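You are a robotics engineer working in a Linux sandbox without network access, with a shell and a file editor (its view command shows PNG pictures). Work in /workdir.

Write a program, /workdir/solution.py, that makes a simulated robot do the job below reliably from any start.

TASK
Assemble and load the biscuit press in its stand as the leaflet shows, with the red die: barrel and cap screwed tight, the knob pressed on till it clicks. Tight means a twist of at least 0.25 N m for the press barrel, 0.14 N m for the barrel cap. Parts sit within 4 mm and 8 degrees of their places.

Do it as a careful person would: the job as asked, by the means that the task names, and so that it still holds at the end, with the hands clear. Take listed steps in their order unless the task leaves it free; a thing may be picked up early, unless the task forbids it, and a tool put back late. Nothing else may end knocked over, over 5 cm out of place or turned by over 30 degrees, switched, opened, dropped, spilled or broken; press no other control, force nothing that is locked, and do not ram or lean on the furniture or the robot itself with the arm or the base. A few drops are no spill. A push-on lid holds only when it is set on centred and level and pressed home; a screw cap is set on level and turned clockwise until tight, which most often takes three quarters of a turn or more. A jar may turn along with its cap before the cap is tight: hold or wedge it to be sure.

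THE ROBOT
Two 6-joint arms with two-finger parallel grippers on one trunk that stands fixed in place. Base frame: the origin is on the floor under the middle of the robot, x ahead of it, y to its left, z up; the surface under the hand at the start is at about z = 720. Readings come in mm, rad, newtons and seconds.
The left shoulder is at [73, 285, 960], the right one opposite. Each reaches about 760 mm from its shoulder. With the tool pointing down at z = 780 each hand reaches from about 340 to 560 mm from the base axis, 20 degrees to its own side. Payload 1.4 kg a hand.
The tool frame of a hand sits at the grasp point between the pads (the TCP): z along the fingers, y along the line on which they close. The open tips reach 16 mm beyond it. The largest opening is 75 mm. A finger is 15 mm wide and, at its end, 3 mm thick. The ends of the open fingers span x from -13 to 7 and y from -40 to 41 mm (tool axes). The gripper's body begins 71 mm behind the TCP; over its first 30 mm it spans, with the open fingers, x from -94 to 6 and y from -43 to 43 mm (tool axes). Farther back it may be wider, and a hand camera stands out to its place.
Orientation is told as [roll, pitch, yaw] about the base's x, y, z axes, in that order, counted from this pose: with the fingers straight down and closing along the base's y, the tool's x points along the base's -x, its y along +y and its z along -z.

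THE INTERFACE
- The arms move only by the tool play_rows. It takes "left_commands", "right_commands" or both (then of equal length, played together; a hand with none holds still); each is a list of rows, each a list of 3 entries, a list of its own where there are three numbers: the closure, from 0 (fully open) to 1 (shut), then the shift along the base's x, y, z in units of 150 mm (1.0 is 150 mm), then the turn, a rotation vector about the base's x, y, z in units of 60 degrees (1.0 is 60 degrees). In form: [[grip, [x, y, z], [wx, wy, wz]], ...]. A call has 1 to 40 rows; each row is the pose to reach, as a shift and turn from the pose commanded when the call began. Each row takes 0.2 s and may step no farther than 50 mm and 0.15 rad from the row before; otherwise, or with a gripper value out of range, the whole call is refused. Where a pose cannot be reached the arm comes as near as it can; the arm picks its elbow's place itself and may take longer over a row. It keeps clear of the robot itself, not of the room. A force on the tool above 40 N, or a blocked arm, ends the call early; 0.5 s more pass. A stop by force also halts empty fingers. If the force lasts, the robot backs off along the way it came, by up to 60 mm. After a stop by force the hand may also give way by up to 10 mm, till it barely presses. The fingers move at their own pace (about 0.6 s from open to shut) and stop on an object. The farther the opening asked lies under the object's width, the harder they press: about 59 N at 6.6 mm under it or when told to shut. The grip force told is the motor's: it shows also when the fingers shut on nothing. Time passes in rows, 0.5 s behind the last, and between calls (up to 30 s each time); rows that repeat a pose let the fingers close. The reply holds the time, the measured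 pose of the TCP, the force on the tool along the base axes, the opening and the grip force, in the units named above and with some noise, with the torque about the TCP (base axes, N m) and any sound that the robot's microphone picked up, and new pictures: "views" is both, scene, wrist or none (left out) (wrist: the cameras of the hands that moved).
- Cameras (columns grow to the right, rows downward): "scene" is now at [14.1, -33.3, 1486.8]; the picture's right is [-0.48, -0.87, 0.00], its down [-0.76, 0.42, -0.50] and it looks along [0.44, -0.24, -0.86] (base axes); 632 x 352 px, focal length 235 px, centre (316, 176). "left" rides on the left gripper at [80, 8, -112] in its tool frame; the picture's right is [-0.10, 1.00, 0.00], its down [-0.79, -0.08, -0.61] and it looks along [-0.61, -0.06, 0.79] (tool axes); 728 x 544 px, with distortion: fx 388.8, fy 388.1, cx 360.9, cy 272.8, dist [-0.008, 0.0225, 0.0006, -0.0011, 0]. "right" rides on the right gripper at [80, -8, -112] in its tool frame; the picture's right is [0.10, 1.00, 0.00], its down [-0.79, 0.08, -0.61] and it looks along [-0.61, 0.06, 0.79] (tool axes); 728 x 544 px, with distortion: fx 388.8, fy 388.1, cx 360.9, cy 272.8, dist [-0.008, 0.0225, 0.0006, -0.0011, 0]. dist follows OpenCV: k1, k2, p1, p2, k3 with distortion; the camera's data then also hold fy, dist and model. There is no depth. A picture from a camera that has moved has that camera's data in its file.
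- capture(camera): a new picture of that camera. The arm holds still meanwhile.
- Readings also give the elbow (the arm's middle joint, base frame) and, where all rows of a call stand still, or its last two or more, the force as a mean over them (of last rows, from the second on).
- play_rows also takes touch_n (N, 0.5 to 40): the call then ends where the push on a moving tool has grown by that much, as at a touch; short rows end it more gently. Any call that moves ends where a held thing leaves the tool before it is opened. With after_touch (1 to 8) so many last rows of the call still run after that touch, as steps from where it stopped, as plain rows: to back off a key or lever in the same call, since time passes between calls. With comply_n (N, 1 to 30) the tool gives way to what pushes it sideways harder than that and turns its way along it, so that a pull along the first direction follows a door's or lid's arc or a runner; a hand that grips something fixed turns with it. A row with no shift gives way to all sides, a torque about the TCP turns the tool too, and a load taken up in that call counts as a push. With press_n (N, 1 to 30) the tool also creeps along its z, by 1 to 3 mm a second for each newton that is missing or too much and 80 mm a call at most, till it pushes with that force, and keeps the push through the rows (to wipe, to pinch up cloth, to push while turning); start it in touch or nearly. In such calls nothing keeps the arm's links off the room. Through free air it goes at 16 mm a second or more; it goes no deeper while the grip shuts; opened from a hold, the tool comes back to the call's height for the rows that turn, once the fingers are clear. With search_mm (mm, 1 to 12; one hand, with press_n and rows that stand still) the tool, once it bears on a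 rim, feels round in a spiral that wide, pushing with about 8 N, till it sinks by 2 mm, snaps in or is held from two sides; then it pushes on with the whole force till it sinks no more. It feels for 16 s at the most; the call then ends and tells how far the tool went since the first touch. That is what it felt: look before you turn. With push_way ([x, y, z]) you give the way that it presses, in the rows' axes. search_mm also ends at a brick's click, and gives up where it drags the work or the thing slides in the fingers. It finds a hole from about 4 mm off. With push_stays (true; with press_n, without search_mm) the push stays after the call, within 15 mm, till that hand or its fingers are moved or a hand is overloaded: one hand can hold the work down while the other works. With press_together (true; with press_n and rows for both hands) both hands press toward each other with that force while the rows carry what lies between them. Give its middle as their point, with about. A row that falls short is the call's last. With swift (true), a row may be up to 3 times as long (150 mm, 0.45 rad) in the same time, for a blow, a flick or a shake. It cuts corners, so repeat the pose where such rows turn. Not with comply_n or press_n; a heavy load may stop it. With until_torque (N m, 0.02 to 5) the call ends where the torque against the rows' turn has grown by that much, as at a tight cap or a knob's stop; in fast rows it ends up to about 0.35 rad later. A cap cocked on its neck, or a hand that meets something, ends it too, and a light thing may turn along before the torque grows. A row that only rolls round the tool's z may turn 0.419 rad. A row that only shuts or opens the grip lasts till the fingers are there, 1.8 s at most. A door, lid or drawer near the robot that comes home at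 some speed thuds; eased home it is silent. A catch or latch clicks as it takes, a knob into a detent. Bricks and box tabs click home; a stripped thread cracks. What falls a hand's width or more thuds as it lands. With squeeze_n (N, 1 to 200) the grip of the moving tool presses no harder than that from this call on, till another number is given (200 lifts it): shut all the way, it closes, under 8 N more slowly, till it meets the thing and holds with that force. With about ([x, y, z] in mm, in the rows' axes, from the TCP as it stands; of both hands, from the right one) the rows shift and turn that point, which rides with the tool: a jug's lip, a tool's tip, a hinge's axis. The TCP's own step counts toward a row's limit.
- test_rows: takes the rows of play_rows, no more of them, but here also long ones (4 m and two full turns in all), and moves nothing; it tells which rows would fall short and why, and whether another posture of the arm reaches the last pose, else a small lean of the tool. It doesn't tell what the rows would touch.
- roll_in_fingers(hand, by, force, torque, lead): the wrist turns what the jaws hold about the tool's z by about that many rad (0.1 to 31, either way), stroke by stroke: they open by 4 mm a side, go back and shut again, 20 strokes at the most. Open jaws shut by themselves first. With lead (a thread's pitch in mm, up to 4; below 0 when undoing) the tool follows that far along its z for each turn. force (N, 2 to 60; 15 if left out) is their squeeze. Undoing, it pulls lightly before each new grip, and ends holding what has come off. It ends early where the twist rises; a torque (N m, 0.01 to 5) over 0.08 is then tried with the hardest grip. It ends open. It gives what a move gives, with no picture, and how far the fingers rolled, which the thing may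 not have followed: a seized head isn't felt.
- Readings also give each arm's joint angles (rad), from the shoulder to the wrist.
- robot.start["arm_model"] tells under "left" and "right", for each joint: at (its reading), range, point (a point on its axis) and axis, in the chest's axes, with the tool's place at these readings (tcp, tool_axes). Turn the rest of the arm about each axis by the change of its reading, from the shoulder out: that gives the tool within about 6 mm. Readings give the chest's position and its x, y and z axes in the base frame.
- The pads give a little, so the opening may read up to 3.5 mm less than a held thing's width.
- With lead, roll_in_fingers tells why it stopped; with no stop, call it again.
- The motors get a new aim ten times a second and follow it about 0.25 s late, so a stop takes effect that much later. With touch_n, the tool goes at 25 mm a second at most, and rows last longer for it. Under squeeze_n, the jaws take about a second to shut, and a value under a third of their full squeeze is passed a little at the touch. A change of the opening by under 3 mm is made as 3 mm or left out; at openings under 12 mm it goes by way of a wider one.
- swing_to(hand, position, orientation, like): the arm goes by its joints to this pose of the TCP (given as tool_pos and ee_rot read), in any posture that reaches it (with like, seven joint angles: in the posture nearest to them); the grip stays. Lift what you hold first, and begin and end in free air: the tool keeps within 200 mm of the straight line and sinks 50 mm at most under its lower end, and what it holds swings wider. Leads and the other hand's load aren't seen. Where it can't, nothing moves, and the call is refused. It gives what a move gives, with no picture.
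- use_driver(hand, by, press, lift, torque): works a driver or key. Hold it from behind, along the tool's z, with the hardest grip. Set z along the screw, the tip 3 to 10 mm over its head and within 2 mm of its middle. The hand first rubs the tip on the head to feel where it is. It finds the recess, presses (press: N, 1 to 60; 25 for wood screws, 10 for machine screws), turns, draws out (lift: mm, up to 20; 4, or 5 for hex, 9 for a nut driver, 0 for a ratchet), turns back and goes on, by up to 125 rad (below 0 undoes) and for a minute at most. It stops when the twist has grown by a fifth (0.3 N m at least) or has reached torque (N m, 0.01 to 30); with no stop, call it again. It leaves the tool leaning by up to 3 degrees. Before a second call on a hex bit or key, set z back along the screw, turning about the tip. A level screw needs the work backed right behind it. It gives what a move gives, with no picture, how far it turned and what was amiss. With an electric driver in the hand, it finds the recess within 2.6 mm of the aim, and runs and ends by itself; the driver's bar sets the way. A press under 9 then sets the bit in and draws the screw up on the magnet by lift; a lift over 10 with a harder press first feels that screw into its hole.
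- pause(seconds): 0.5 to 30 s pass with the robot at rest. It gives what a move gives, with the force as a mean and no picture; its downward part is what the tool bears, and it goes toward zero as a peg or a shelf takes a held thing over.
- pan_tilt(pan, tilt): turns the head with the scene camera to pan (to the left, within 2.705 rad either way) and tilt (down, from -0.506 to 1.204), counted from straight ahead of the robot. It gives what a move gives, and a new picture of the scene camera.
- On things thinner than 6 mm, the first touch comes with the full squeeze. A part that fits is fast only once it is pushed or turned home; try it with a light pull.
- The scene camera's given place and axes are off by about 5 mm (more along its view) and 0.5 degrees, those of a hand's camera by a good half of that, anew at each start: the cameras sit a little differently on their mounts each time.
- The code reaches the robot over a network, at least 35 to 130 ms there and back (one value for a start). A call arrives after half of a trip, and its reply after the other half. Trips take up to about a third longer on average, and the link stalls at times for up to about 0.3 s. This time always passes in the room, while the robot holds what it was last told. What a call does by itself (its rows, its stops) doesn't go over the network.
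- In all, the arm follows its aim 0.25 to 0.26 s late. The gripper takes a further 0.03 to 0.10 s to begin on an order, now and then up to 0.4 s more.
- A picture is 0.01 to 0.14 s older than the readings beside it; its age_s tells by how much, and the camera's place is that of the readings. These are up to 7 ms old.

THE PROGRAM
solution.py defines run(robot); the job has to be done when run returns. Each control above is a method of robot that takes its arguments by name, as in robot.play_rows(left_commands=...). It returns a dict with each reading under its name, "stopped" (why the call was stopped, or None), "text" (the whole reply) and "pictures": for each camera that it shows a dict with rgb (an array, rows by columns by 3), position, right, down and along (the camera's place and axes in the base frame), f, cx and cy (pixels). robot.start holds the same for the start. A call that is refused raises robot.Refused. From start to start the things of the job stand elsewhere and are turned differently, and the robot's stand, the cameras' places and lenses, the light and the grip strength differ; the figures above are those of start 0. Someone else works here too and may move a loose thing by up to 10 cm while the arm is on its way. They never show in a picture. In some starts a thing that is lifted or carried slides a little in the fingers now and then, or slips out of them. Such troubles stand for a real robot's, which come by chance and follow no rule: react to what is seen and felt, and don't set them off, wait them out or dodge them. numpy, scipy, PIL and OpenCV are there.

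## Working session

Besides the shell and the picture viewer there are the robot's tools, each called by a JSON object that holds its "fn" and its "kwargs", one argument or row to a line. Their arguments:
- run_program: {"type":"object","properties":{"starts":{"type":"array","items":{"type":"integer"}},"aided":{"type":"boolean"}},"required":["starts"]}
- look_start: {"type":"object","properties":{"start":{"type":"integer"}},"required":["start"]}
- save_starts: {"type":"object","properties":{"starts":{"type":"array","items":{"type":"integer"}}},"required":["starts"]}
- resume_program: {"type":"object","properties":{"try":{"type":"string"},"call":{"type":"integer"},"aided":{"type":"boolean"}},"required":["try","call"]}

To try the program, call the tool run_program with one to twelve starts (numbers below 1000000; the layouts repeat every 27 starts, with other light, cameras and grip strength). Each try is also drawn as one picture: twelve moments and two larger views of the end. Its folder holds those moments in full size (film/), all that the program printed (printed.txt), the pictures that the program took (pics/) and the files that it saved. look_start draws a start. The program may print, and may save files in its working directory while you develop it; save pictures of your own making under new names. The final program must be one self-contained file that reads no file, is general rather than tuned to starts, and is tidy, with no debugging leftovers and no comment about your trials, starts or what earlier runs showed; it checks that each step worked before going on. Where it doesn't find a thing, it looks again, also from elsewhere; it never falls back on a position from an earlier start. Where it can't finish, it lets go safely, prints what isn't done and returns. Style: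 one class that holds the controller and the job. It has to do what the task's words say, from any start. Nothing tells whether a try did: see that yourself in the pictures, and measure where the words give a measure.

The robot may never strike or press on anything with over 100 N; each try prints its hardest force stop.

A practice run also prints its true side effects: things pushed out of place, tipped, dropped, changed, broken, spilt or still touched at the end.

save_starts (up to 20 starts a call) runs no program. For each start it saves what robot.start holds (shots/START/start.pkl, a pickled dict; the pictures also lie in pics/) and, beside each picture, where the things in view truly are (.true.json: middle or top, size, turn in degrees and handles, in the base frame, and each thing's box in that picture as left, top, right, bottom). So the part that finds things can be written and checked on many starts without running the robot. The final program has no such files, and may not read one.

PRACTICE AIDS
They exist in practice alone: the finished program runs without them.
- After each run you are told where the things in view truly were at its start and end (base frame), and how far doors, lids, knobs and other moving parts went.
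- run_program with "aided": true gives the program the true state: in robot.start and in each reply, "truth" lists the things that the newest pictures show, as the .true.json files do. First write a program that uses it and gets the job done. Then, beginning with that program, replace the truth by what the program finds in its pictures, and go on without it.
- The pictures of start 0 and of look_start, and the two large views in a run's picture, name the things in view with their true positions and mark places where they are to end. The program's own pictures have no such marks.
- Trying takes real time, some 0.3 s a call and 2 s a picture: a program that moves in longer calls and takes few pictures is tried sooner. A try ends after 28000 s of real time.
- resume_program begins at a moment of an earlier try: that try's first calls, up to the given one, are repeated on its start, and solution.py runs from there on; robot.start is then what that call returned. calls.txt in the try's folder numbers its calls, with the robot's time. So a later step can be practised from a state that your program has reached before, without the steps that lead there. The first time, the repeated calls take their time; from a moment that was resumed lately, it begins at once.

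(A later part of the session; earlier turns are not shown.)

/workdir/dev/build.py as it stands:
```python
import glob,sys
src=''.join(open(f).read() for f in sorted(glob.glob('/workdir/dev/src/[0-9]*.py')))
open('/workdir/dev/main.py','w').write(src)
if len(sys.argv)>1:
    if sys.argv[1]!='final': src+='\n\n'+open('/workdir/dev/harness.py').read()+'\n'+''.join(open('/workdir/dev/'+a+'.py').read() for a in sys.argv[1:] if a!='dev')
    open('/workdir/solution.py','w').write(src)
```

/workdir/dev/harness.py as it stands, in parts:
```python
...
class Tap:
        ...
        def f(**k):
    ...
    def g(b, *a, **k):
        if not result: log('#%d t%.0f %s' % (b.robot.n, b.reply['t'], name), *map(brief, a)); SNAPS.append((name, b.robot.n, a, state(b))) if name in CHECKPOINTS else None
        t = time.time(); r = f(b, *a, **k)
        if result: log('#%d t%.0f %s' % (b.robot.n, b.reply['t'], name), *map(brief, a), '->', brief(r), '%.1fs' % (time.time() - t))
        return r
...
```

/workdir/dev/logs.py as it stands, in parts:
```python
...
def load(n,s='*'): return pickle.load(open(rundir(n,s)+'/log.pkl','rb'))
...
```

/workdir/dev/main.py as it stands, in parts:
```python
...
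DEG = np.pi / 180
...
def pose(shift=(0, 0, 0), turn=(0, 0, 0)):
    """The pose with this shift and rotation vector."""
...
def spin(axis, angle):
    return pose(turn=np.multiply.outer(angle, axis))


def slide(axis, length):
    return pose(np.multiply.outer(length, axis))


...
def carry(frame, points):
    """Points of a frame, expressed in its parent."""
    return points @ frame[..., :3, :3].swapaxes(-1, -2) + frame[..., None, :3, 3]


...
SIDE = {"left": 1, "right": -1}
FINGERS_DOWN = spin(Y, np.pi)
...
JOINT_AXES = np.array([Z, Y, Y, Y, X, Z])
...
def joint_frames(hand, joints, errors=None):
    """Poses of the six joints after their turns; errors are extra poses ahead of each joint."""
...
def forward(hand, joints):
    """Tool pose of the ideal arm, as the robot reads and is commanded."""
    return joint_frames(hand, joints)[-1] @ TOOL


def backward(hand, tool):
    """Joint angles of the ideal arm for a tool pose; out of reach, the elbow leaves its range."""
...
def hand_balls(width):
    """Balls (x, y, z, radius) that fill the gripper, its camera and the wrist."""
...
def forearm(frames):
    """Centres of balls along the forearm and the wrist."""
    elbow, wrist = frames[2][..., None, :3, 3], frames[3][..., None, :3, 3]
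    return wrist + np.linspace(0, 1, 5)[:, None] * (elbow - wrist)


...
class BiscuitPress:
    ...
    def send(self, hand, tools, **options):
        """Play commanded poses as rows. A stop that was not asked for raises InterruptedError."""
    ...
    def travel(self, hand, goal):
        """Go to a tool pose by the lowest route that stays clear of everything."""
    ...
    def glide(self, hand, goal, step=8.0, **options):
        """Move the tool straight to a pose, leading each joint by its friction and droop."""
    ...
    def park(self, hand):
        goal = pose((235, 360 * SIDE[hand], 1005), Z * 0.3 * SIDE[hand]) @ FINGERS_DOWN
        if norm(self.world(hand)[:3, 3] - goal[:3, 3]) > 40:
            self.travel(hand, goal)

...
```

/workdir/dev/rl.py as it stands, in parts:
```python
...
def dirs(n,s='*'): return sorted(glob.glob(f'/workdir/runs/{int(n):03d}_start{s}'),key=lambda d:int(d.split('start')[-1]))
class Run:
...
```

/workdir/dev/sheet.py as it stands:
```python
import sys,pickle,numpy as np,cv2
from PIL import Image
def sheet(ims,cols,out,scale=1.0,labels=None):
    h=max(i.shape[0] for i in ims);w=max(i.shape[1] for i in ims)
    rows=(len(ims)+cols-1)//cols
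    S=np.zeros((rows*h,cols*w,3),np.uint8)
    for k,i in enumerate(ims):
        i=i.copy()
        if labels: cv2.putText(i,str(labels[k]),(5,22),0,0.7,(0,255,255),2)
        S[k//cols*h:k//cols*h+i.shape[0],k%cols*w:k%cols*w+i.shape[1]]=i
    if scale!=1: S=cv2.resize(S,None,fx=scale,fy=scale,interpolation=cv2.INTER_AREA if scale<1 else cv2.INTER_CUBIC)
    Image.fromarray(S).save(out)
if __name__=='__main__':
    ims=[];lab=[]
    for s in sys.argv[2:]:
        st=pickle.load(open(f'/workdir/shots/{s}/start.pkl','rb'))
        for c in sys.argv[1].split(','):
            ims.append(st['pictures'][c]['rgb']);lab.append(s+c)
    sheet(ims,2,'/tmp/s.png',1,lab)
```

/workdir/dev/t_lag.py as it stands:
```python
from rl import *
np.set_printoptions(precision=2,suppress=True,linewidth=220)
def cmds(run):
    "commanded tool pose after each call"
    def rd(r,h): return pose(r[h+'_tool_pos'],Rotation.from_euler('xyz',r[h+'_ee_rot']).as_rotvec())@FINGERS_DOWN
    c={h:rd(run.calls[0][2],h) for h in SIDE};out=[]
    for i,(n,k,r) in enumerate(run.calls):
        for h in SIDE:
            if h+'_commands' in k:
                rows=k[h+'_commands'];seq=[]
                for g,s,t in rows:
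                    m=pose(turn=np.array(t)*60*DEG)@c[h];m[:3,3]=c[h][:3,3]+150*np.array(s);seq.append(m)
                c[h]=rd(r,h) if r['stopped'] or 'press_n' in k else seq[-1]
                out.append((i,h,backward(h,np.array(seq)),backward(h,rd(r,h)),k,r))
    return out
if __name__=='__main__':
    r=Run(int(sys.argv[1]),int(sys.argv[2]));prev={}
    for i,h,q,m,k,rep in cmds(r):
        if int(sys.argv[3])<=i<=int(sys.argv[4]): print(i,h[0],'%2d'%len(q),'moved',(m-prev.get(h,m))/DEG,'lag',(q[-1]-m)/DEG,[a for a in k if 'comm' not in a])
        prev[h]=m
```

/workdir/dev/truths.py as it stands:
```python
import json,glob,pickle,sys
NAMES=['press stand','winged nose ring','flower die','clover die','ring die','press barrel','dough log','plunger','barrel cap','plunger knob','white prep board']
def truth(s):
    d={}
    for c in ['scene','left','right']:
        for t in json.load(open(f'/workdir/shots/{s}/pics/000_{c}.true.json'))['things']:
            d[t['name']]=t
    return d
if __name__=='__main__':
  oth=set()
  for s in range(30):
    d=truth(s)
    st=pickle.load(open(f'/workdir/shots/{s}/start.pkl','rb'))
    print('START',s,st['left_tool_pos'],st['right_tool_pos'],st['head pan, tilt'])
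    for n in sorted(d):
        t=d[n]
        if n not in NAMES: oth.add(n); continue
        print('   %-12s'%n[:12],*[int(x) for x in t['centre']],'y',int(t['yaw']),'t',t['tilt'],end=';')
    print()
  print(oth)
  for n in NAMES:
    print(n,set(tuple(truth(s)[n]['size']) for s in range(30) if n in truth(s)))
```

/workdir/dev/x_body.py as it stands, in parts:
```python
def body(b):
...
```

```bash
cd /workdir/dev && cat > t_body.py <<'E'
from rl import *
rows=pickle.load(open('/tmp/body.pkl','rb'));B=hand_balls(75)
P=[];lab=[];tag=[]
for k,(h,p,n) in enumerate(rows):
    if n is None: idx=[(len(p)-1,0),(len(p)-3,0)]
    elif n>8: idx=[(n-1,0),(n-3,0),(n,1)]
    else: continue
    for i,l in idx:
        q=backward(h,p[i]);P.append(np.vstack([carry(p[i],B[:,:3]),forearm(joint_frames(h,q))])*(1,SIDE[h],1));lab.append(l);tag.append((h,p[i][:3,3],q/DEG))
P=np.array(P);lab=np.array(lab);R=np.r_[B[:,3],[40]*5];R[-5:]=30
def gap(x,z0,z1,y):
    d=np.stack([P[...,0]-x,np.maximum(z0-P[...,2],P[...,2]-z1),abs(P[...,1])-y],-1);return (norm(d.clip(0),axis=-1)+d.max(-1).clip(None,0)-R).min(1)
best=[]
for x,z0,z1,y in product(range(140,200,5),range(820,900,10),range(880,940,10),(400,450,500)):
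    if z1>z0: g=gap(x,z0,z1,y);best.append((np.where(lab,g.clip(0,30),(-g).clip(0,30)).sum(),x,z0,z1,y))
best.sort();print(best[:4]);g=gap(*best[0][1:])
print('hit',np.percentile(g[lab==1],[0,5,25,50,75,90,95,100]),'free',np.percentile(g[lab==0],[0,5,25]))
for i in np.flatnonzero((lab==1)&(g>10)): print(round(g[i]),*tag[i],P[i,-6]*1)
E
python t_body.py
```

```text
[(np.float64(2921.558253639927), 155, 820, 880, 450), (np.float64(2949.5499548744474), 155, 820, 880, 400), (np.float64(2960.0368559480353), 155, 830, 880, 450), (np.float64(2983.468516161619), 155, 820, 880, 500)]
hit [-38.9 -31.4 -12.7  -3.7   3.5   7.4  18.3  53.7] free [-38.9 -28.2  -4.3]
22 right [ 172.8 -376.4  918.6] [-59.  -34.  143.2  71.2  34.3  92.5] [ 55.5 451.8 968.8]
33 right [ 165.2 -263.2  928.9] [  0.3 -31.2 138.8  73.2   0.2 -54.1] [ 115.8  193.4 1050. ]
25 left [218.3 239.9 884.2] [-38.9 -19.7 144.   46.5  16.6  -6.8] [121.9 286.2 986.9]
24 right [ 225.9 -352.1  851.9] [-33.8  -9.  144.7  40.   16.6  -2.1] [129.1 324.9 960.8]
31 left [210.7 338.2 868.2] [-18.4   1.1 140.4  52.   29.7  -2. ] [135.9 303.2 991.2]
32 right [ 150.  -340.6  927.8] [ -2.6 -22.2 136.9  76.   -2.3  42.9] [ 107.7  393.2 1059.8]
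22 right [ 187.9 -324.6  927.1] [-49.8 -35.1 144.6  67.8  17.4 -50.1] [ 169.2  259.2 1058.8]
18 right [ 203.1 -318.8  918.4] [ -6.3 -52.4 149.6  63.9 -15.7 -94.3] [ 192.3  200.8 1007.5]
17 right [ 203.1 -300.9  822.3] [ -6.1  -5.4 148.8  38.   -0.7 -22.1] [129.8 258.5 944. ]
11 right [ 195.5 -253.8  905.4] [  48.3  -47.6  152.9   65.8  -38.5 -105.9] [102.2 147.8 950.3]
13 right [ 241.  -226.6  779.4] [ 50.3  46.8 117.2  58.7 -20.6  55.1] [296.  198.7 914.2]
27 left [203.1 264.4 902. ] [-21.  -21.1 139.1  57.1   4.3  -7.4] [ 114.1  301.  1014.8]
11 left [195.5 133.  798.1] [-44.1  26.5 122.3  45.8  -9.3  -1.7] [171.7 186.6 934.2]
26 left [157.6 369.  925. ] [ 23.7 -37.2 141.4  67.7  -2.8 -47.1] [  60.9  402.6 1032.1]
54 left [233.4 219.4 913.5] [-12.  -47.8 154.2  36.8  -8.   27.2] [ 95.2 225.4 966.7]
19 left [218.3 340.7 912.9] [ -3.6 -77.4 163.2  55.4  31.9  96.2] [181.7 205.9 962.6]
13 left [157.6 214.2 911.6] [-41.6 -19.5 136.5  64.2   3.7  13.5] [  77.4  247.8 1031.6]
```

```bash
cd /workdir/dev && cat > t_body2.py <<'E'
exec(open('t_body.py').read().split('best=[]')[0])
from scipy.optimize import differential_evolution
nb=len(B);cam=np.zeros(len(R),bool);cam[nb-3:nb]=True
def gaps(x,z0,z1,y,rb,zb,rc):
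    d=np.stack([P[...,0]-x,np.maximum(z0-P[...,2],P[...,2]-z1),abs(P[...,1])-y],-1);g=norm(d.clip(0),axis=-1)+d.max(-1).clip(None,0)
    d=np.stack([np.hypot(P[...,0]-60,P[...,1]-300)-rb,np.maximum(860-P[...,2],P[...,2]-zb)],-1);g2=norm(d.clip(0),axis=-1)+d.max(-1).clip(None,0);g2[:,-5:]=99
    return np.minimum(g,g2)-R+cam*rc
def cost(v):
    g=gaps(*v).min(1);return np.where(lab,g.clip(0,30),(-g).clip(0,30)).sum()
r=differential_evolution(cost,[(120,220),(780,900),(840,940),(300,520),(20,90),(920,1040),(-10,120)],maxiter=40,popsize=8,seed=0,polish=False);print(r.x,r.fun)
G=gaps(*r.x);g=G.min(1)
print('hit',np.percentile(g[lab==1],[0,5,25,50,75,90,95,100]),'free',np.percentile(g[lab==0],[0,5,25]))
for i in np.flatnonzero((lab==1)&(g>10)): print('hit',round(g[i]),*tag[i])
for i in np.flatnonzero((lab==0)&(g<-10))[:10]: print('free',round(g[i]),*tag[i],G[i].argmin()-nb,P[i,G[i].argmin()])
E
python t_body2.py
```

```text
[ 161.6  788.6  860.8  437.8   58.6 1002.6   19.8] 282.3290611312546
hit [-22.8 -10.3  -5.4  -2.7  -0.4   1.6   4.6  15.9] free [-15.6  -1.2   3.8]
hit 14 left [150.  327.6 893.5] [ 10.8  -2.7 136.3  69.    3.8   0.7]
hit 11 left [233.4 219.4 913.5] [-12.  -47.8 154.2  36.8  -8.   27.2]
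hit 16 left [157.6 214.2 911.6] [-41.6 -19.5 136.5  64.2   3.7  13.5]
free -15 left [218.3 346.1 806.2] [ 20.4 -10.  156.1  22.6  -5.5  -5.4] -1 [110.  327.  905.7]
free -16 left [225.9 340.7 912.9] [ -3.1 -74.4 163.4  52.   31.6  95.7] -5 [ 142.3  319.8 1007.3]
```

```bash
cd /workdir/dev && python - <<'E'
from rl import *
from t_lag import cmds
np.set_printoptions(precision=2,suppress=True,linewidth=220)
r=Run(12,24)
for i,h,q,m,k,rep in cmds(r):
    if 262<=i<=347 and h=='right' and i%6==0:
        fr=joint_frames(h,m);p=forward(h,m)[:3,3];F=np.array(rep[h+'_wrist_force']);M=np.array(rep[h+'_moment'])
        print(i,len(q),np.array([(f[:3,:3]@ax)@(np.cross((p-f[:3,3])/1000,F)+M) for f,ax in zip(fr,JOINT_AXES)]),(q[-1]-m)/DEG,F,rep['stopped'] and 'S')
print(m/DEG)
E
```

```text
264 9 [-0.1   0.32  0.61  0.52 -0.03 -0.01] [ 0.04 -0.07  0.3  -0.29  0.05  0.08] [-1.6 -1.2 -0.5] None
270 7 [-0.43 -4.55 -2.67 -0.04 -0.25  0.04] [ 0.06  2.85  1.32 -2.03  0.6  -0.  ] [ 0.2 -0.9 10.4] None
276 9 [-0.11 -3.49 -2.01 -0.02 -0.15  0.04] [ 0.04  2.59  1.03 -0.94  0.81  0.14] [-0.2 -0.4  7.9] None
282 9 [ 0.49 -4.85 -2.9  -0.13  0.06 -0.04] [ 0.05  3.23  1.54 -0.92  0.66  0.01] [-0.6  0.9 11. ] None
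288 9 [ 0.61 -5.27 -2.72  0.32  0.15 -0.04] [-0.11  3.65  2.39 -1.    0.63  0.17] [-2.6 -0.1 12. ] None
294 9 [ 0.22 -6.35 -4.36 -0.81  0.02  0.01] [-0.07  4.39  2.68 -0.19  0.25  0.13] [ 1.4  1.4 14.1] None
300 1 [ 0.83 -6.89 -4.03 -0.14  0.21 -0.05] [-0.17  5.7   2.59  1.55  0.05  0.19] [-1.9  0.9 15.4] None
306 2 [-0.48 -9.13 -5.87 -0.78 -0.28  0.09] [-0.25  6.06  4.02  1.28  0.05  0.14] [ 1.3 -0.4 20.2] None
312 9 [ 0.16 -9.76 -6.11 -0.6  -0.03  0.02] [-0.24  6.94  4.8   3.19 -0.38  0.18] [-1.  -0.2 21.9] None
318 9 [ 0.33 -9.05 -5.26 -0.24  0.09 -0.06] [-0.04  6.62  4.91  2.35 -0.39  0.03] [-2.1 -0.4 19.9] None
324 9 [  0.39 -10.06  -5.75  -0.08   0.14  -0.05] [-0.37  7.19  4.54  3.01 -0.44  0.19] [-2.6 -0.6 22.5] None
330 9 [  0.33 -10.6   -5.99  -0.06   0.13  -0.04] [-0.35  7.32  4.86  2.44 -1.3   0.44] [-2.8 -0.9 23.5] None
336 9 [  0.79 -10.41  -5.86  -0.01   0.27  -0.06] [-0.29  7.57  4.77  2.23 -1.71  0.29] [-3.3 -0.1 23.2] None
342 9 [  0.79 -10.71  -5.93   0.11   0.21  -0.06] [-0.43  7.65  4.95  2.17 -1.09  0.32] [-3.8 -0.4 24. ] None
[  6.5    4.04 126.67  36.4   -0.91   0.03]
```

```bash
cd /workdir/dev && python - <<'E'
from rl import *
from t_lag import cmds
np.set_printoptions(precision=2,suppress=True,linewidth=220)
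for rn,s,a,b in ((12,24,343,352),(12,24,229,231),(10,24,98,105)):
  r=Run(rn,s)
  for i,h,q,m,k,rep in cmds(r):
    if a<=i<=b and 'views' not in k:
        fr=joint_frames(h,m);p=forward(h,m)[:3,3];F=np.array(rep[h+'_wrist_force']);M=np.array(rep[h+'_moment'])
        print(i,len(q),np.array([(f[:3,:3]@ax)@(np.cross((p-f[:3,3])/1000,F)+M) for f,ax in zip(fr,JOINT_AXES)]),(q[-1]-m)/DEG,F,rep['stopped'] and 'S')
E
```

```text
343 9 [ 0.28 -3.2  -2.38 -0.68  0.13 -0.05] [-0.28  3.15  2.31  4.51 -0.87  0.12] [1.4 1.6 6.5] None
344 9 [ 0.41 -2.98 -2.23 -0.66  0.15 -0.04] [-0.16  2.3   1.86  5.09 -0.71  0.16] [1.2 1.8 6. ] None
345 9 [ 0.39 -2.69 -2.38 -1.02  0.15 -0.05] [-0.08  1.57  1.6   5.29 -0.59  0.03] [2.4 2.5 5. ] None
346 20 [ 0.14 -2.24 -2.43 -1.29  0.07  0.03] [-0.19  1.07  1.65  6.18 -0.38  0.21] [3.8 2.6 3.8] None
347 5 [ 0.41 -5.66 -4.82 -1.68  0.18 -0.06] [-0.2   3.23  2.65  4.27 -0.47  0.22] [ 4.9  4.1 11.4] None
349 2 [-0.21 -1.01 -0.88 -0.33 -0.08 -0.02] [ 0.05  0.05  1.03 -0.3  -0.31 -0.03] [1.2 0.3 2. ] None
350 1 [ 0.05 -1.16 -0.97 -0.29 -0.01  0.01] [-0.02  0.19  0.58  0.13 -0.3   0.04] [1.1 0.8 2.5] None
351 5 [ 0.54  1.61 -0.25 -1.27  0.24 -0.04] [-0.22 -1.67 -1.22  0.01  0.09  0.15] [ 3.9  3.8 -4.6] None
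229 1 [ 0.01  0.04 -0.11 -0.06  0.03 -0.  ] [ 0.01  0.08 -0.01 -0.13  0.17 -0.03] [ 0.4 -0.4 -0.2] None
230 5 [-0.23  1.94  0.07  0.01 -0.29  0.1 ] [-0.3  -1.66 -0.18  0.03  0.68  0.2 ] [ 4.1 -3.8 -5.4] None
98 6 [ 1.31 -3.76 -2.61 -0.99  1.09 -0.09] [ 0.82 -0.36  2.66 -4.73 -1.81 -3.28] [3.1 0.4 7.5] None
99 6 [ 0.89 -2.77 -2.33 -1.08  0.48 -0.09] [ 1.81 -0.53  2.72 -3.03 -1.74 -0.81] [ 3.  -0.7  5.1] None
100 6 [ 0.64 -2.41 -1.8  -1.01  0.33 -0.09] [ 2.69 -1.15  1.84  0.56 -1.44  2.23] [1.5 0.1 4.6] None
101 6 [-0.25 -2.72 -2.6  -1.41 -0.08  0.15] [ 4.01 -1.46  1.51  1.65 -1.99  4.31] [ 1.8 -2.5  4.3] None
102 6 [-0.73 -2.55 -1.73 -1.14 -0.38  0.16] [ 4.85 -0.91 -0.17  3.26 -1.99  6.51] [-0.8 -1.   4.8] None
103 6 [-1.26 -2.56 -1.84 -1.08 -0.56  0.08] [ 5.11  0.27 -1.48  2.57 -2.85  9.83] [-0.9 -2.3  4.7] None
104 6 [-1.38 -3.23 -1.2  -0.66 -0.93  0.14] [ 4.85  1.94 -3.54  0.96 -3.27 12.38] [-4.1 -0.1  7.5] None
105 6 [-2.44 -3.37 -1.01 -0.11 -1.57  0.19] [ 4.53  3.18 -5.49  1.39 -3.1  12.48] [-5.6 -1.3  8.1] None
```

```bash
cd /workdir/dev && cat > x_kp.py <<'E'
KP = np.array([80, 80, 80, 10, 10, 10.])
def body(b):
    D = []; h = 'left'
    for g in SIDE: b.park(g)
    b.opening[h] = 0
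    for R in (spin(Y, -0.45), spin(Y, -0.7), spin(X, 0.5) @ spin(Y, -0.2)):
        P = pose((370, 200, 730), Z * -0.3) @ R @ FINGERS_DOWN @ slide(Z, -16)
        b.travel(h, slide(Z, 50) @ P); b.glide(h, slide(Z, -20) @ P, 4, touch_n=5)
        q = b.joints[h].copy(); fr = joint_frames(h, q); tip = (forward(h, q) @ slide(Z, 16))[:3, 3]
        J = np.array([np.cross(f[:3, :3] @ ax, tip - f[:3, 3]) / 1000 for f, ax in zip(fr, JOINT_AXES)])
        last = 0
        for F in (4, 8, 12, 16, 20, 10, 3):
            qs = q - np.outer(np.linspace(last, F, 4)[1:], J[:, 2] / KP); last = F
            r = b.send(h, forward(h, qs)); D.append((F, qs[-1], b.joints[h].copy(), J, r[h + '_wrist_force'], r[h + '_moment']))
        b.glide(h, slide(Z, 50) @ P)
    pickle.dump(D, open('kp.pkl', 'wb'))
E
python build.py x_kp
```

```text
(no output)
```

{"fn": "run_program", "kwargs": {
  "starts": [13],
  "aided": true
}}

```text
start 13: the program ran to its end; ended at 57 s after 32 calls; force stops 0; side effects: none; picture: runs/014_start13/film.png
truly, at the start (base frame, mm): press stand middle [325.0, -65.0, 744.0], turned -51.0 degrees; winged nose ring middle [355.0, 237.0, 742.0], turned 154.0 degrees; flower die middle [317.0, 343.0, 734.0], turned 94.0 degrees; dough log middle [314.0, -233.0, 765.0], turned -100.0 degrees; plunger middle [416.0, -249.0, 763.0], turned -54.0 degrees; press barrel middle [548.0, 149.0, 757.0], turned 133.0 degrees; barrel cap middle [540.0, 14.0, 739.0], turned -53.0 degrees; plunger knob middle [514.0, -254.0, 744.0], turned 102.0 degrees; white prep board middle [412.0, 53.0, 725.0], turned -92.0 degrees; clover die middle [427.0, 318.0, 734.0], turned -92.0 degrees; ring die middle [506.0, 290.0, 734.0], turned -92.0 degrees
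truly, at the end (base frame, mm): press stand middle [325.0, -65.0, 744.0], turned -51.0 degrees; winged nose ring middle [355.0, 244.0, 742.0], turned 153.0 degrees; flower die middle [317.0, 343.0, 734.0], turned 94.0 degrees; dough log middle [314.0, -233.0, 765.0], turned -100.0 degrees; plunger middle [416.0, -249.0, 763.0], turned -54.0 degrees; press barrel middle [547.0, 154.0, 757.0], turned 99.0 degrees; barrel cap middle [540.0, 14.0, 739.0], turned -53.0 degrees; plunger knob middle [514.0, -254.0, 744.0], turned 102.0 degrees; clover die middle [427.0, 318.0, 734.0], turned -92.0 degrees; white prep board middle [412.0, 53.0, 725.0], turned -92.0 degrees; ring die middle [506.0, 290.0, 734.0], turned -92.0 degrees; sugared doughnut middle [428.0, -519.0, 888.0]; sugared doughnut middle [520.0, -521.0, 888.0]; doughnut tray middle [475.0, -580.0, 878.0], turned -90.0 degrees; sugared doughnut middle [430.0, -638.0, 888.0]; cooking apple middle [371.0, -474.0, 666.0], turned -8.0 degrees
```

```bash
cd /workdir/dev && python - <<'E'
from rl import *
np.set_printoptions(precision=2,suppress=True,linewidth=220)
D=pickle.load(open(dirs(14)[0]+'/kp.pkl','rb'));h='left'
for k,(F,c,m,J,f,M) in enumerate(D):
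    fr=joint_frames(h,m);tip=(forward(h,m)@slide(Z,16))[:3,3]
    if k%7==0: t0=tip
    J=np.array([np.cross(g[:3,:3]@ax,tip-g[:3,3])/1000 for g,ax in zip(fr,JOINT_AXES)])
    lag=c-m;Fe=solve(J[:3],-80*lag[:3])
    print(F,'lag',lag/DEG,'tip',tip-t0,'F(J1-3)',Fe,'read',f,'tau456',J[3:]@Fe)
E
```

```text
4 lag [-0.02  0.81  0.53  1.65  0.    0.21] tip [0. 0. 0.] F(J1-3) [-0.01  0.08  3.72] read [-0.8, -0.7, 2.8] tau456 [-0.27  0.01 -0.  ]
8 lag [ 0.33  1.53  1.3   3.09 -0.29 -0.06] tip [-0.86 -1.04 -0.64] F(J1-3) [ 0.76 -1.75  6.03] read [0.2, 0.7, 5.1] tau456 [-0.77 -0.25  0.06]
12 lag [ 0.11  2.28  1.9   4.73 -0.21  0.08] tip [-1.31  0.28 -1.46] F(J1-3) [ 1.59 -1.04  9.01] read [0.5, -0.2, 11.4] tau456 [-1.12 -0.08  0.02]
16 lag [ 0.31  3.11  2.49  6.35 -0.33  0.05] tip [-2.25 -0.19 -1.89] F(J1-3) [ 1.5 -1.9 12.7] read [1.0, 0.3, 16.6] tau456 [-1.42 -0.23  0.06]
20 lag [ 0.15  3.94  2.83  7.83 -0.17  0.08] tip [-5.29  1.33 -3.35] F(J1-3) [ 1.01 -1.01 17.22] read [2.7, -0.2, 17.7] tau456 [-1.52 -0.11  0.03]
10 lag [-0.09  2.01  1.54  4.04 -0.    0.16] tip [-0.25  0.53 -0.53] F(J1-3) [1.06 0.05 8.39] read [1.0, -1.2, 11.4] tau456 [-0.87  0.07 -0.01]
3 lag [-0.08  0.66  0.37  1.22 -0.03  0.27] tip [0.32 0.41 0.31] F(J1-3) [-0.16  0.4   3.17] read [-0.6, -0.1, 2.0] tau456 [-0.17  0.06 -0.01]
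4 lag [ 0.03  0.86  0.47  1.75  0.42 -0.13] tip [0. 0. 0.] F(J1-3) [-0.58  0.05  4.35] read [-1.8, -0.4, 2.8] tau456 [-0.44 -0.03  0.01]
8 lag [ 0.56  1.39  1.13  3.68 -0.1  -0.38] tip [-5.89  0.35 -4.36] F(J1-3) [ 0.02 -2.57  5.85] read [1.4, -0.3, 6.2] tau456 [-0.91 -0.44  0.11]
12 lag [ 0.31  2.17  1.63  6.62  0.04 -0.19] tip [-7.58  1.98 -5.73] F(J1-3) [ 0.26 -1.53  9.65] read [1.2, -0.6, 8.8] tau456 [-1.34 -0.25  0.06]
16 lag [ 0.16  3.03  2.24  9.76  0.24 -0.07] tip [-7.49  2.25 -5.83] F(J1-3) [ 0.64 -0.94 13.55] read [1.4, -1.2, 9.5] tau456 [-1.86 -0.13  0.03]
20 lag [ 0.15  3.93  2.84 12.88  0.26 -0.02] tip [-7.59  2.24 -5.83] F(J1-3) [ 0.62 -0.9  17.83] read [1.4, -0.8, 9.9] tau456 [-2.37 -0.12  0.03]
10 lag [ 0.24  1.51  1.11  6.4   0.08 -0.13] tip [-4.78  1.42 -4.67] F(J1-3) [ 0.07 -1.12  6.72] read [-11.5, 3.6, 18.9] tau456 [-0.94 -0.19  0.05]
3 lag [ 0.3  -2.12  1.51  7.86 -0.35 -0.26] tip [24.49 -7.29  6.  ] F(J1-3) [ 12.22  -5.27 -17.49] read [-1.1, 0.5, 0.3] tau456 [-0.2  -0.24  0.06]
4 lag [-0.27  0.8   0.84 -0.15 -1.16  0.39] tip [0. 0. 0.] F(J1-3) [2.44 0.27 2.01] read [-1.6, 0.9, 4.7] tau456 [-0.48  0.38 -0.08]
8 lag [-0.14  1.67  1.38  0.2  -3.03  1.01] tip [-0.2  -1.36 -0.63] F(J1-3) [ 2.63 -0.3   5.3 ] read [-0.2, 0.4, 7.9] tau456 [-0.63  0.6  -0.13]
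12 lag [-0.11  2.57  1.86  0.5  -4.99  1.48] tip [-0.62 -1.68 -1.15] F(J1-3) [ 2.65 -0.42  9.01] read [0.8, 0.8, 10.0] tau456 [-0.69  0.9  -0.2 ]
16 lag [-0.03  3.51  2.26  0.85 -6.84  1.95] tip [-1.45 -2.54 -1.88] F(J1-3) [ 2.22 -0.62 13.07] read [2.0, -0.7, 15.8] tau456 [-0.68  1.19 -0.27]
20 lag [-0.07  4.28  3.01  0.81 -8.85  2.36] tip [-1.61 -2.41 -2.4 ] F(J1-3) [ 3.87 -1.02 15.18] read [1.1, -1.2, 17.4] tau456 [-1.07  1.43 -0.32]
10 lag [-0.12  2.16  1.65  0.27 -3.98  1.17] tip [-0.42 -1.78 -0.64] F(J1-3) [ 2.66 -0.41  7.3 ] read [0.5, -1.1, 10.1] tau456 [-0.67  0.76 -0.17]
3 lag [-0.2   0.6   1.   -1.07 -0.76  0.04] tip [-1.09  0.38  0.99] F(J1-3) [ 3.41 -0.32  0.42] read [1.0, -0.8, 2.3] tau456 [-0.73  0.22 -0.04]
```

```bash
cd /workdir/dev && python - <<'E'
from rl import *
from t_lag import cmds
r=Run(14,13)
for i,h,q,m,k,rep in cmds(r):
    ex={a:b for a,b in rep.items() if a not in('truth','text','pictures','t','chest position','chest axes','head pan, tilt') and 'left_' not in a and 'right_' not in a and 'allow' not in a and b}
    if 13<i<25: print(i,q[-1]/DEG,m/DEG,forward(h,q[-1])[:3,3],rep['left_tool_pos'],rep['t'],ex)
E
```

```text
14 [-18.08  32.05 154.19 -46.56   0.62   0.73] [-18.13  21.11 153.9  -36.15   0.43   0.62] [359.85 203.4  721.99] [365.4, 200.8, 757.5] 27.7 {'stopped': "stopped in row 11 (left hand): the force on the tool changed by as much as was asked; the commanded pose now lies on the row's line, as far along as the tool got", 'stopped in row 11 (left hand)': "the force on the tool changed by as much as was asked; the commanded pose now lies on the row's line, as far along as the tool got"}
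15 [-18.13  22.   154.52 -33.04   0.42   0.62] [-18.16  21.14 154.06 -34.8   -0.01   0.75] [346.55 206.93 744.55] [358.9, 201.3, 753.9] 28.9 {}
16 [-18.13  22.9  155.14 -29.94   0.4    0.62] [-18.69  21.51 154.01 -33.62   0.5    1.  ] [326.97 213.29 733.14] [353.3, 201.5, 749.8] 30.1 {}
17 [-18.13  23.79 155.76 -26.84   0.38   0.62] [-18.44  21.62 154.14 -33.46   0.34   0.81] [306.77 219.86 723.31] [351.7, 203.1, 748.5] 31.3 {}
18 [-18.13  24.68 156.38 -23.73   0.37   0.62] [-18.29  21.65 154.14 -33.49   0.13   0.69] [286.06 226.6  715.11] [351.8, 203.4, 748.4] 32.3 {'left hand out of reach, approached as far as the arm can': "row 2 (row 2: the arm would meet the robot's body; short by 9.0 mm and 0.035 rad)"}
19 [-18.13  25.58 157.   -20.63   0.35   0.62] [-18.28  21.64 154.16 -33.51   0.09   0.64] [264.97 233.46 708.57] [351.7, 203.4, 748.4] 33.1 {'left hand out of reach, approached as far as the arm can': "row 1 (row 1: the arm would meet the robot's body; short by 7.0 mm and 0.035 rad)"}
20 [-18.13  23.34 155.45 -28.39   0.39   0.62] [-18.37  21.83 154.34 -34.79   0.31   0.75] [316.94 216.55 728.02] [354.3, 202.6, 749.4] 34.3 {}
21 [-18.13  21.78 154.37 -33.82   0.42   0.62] [-18.43  23.91 152.86 -41.68   0.76   0.88] [351.34 205.37 747.65] [382.3, 194.2, 758.9] 35.5 {}
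22 [-18.03   8.96 153.07 -22.73   0.53   0.65] [-18.11  13.   151.21 -32.74   0.57   0.61] [361.82 202.86 795.32] [397.5, 190.9, 805.7] 37.3 {}
23 [-32.81  30.02 115.58  29.77  30.56  11.66] [-32.03  28.5  115.11  22.27  31.2    6.28] [366.36 193.95 795.86] [400.7, 183.6, 807.6] 40.0 {}
24 [-33.22  42.15 117.31  16.27  30.34  11.85] [-32.56  38.96 116.46  10.72  32.17   6.17] [363.47 192.33 722.64] [402.2, 181.8, 746.0] 46.2 {'stopped': "stopped in row 23 (left hand): the force on the tool changed by as much as was asked; the commanded pose now lies on the row's line, as far along as the tool got", 'stopped in row 23 (left hand)': "the force on the tool changed by as much as was asked; the commanded pose now lies on the row's line, as far along as the tool got"}
```

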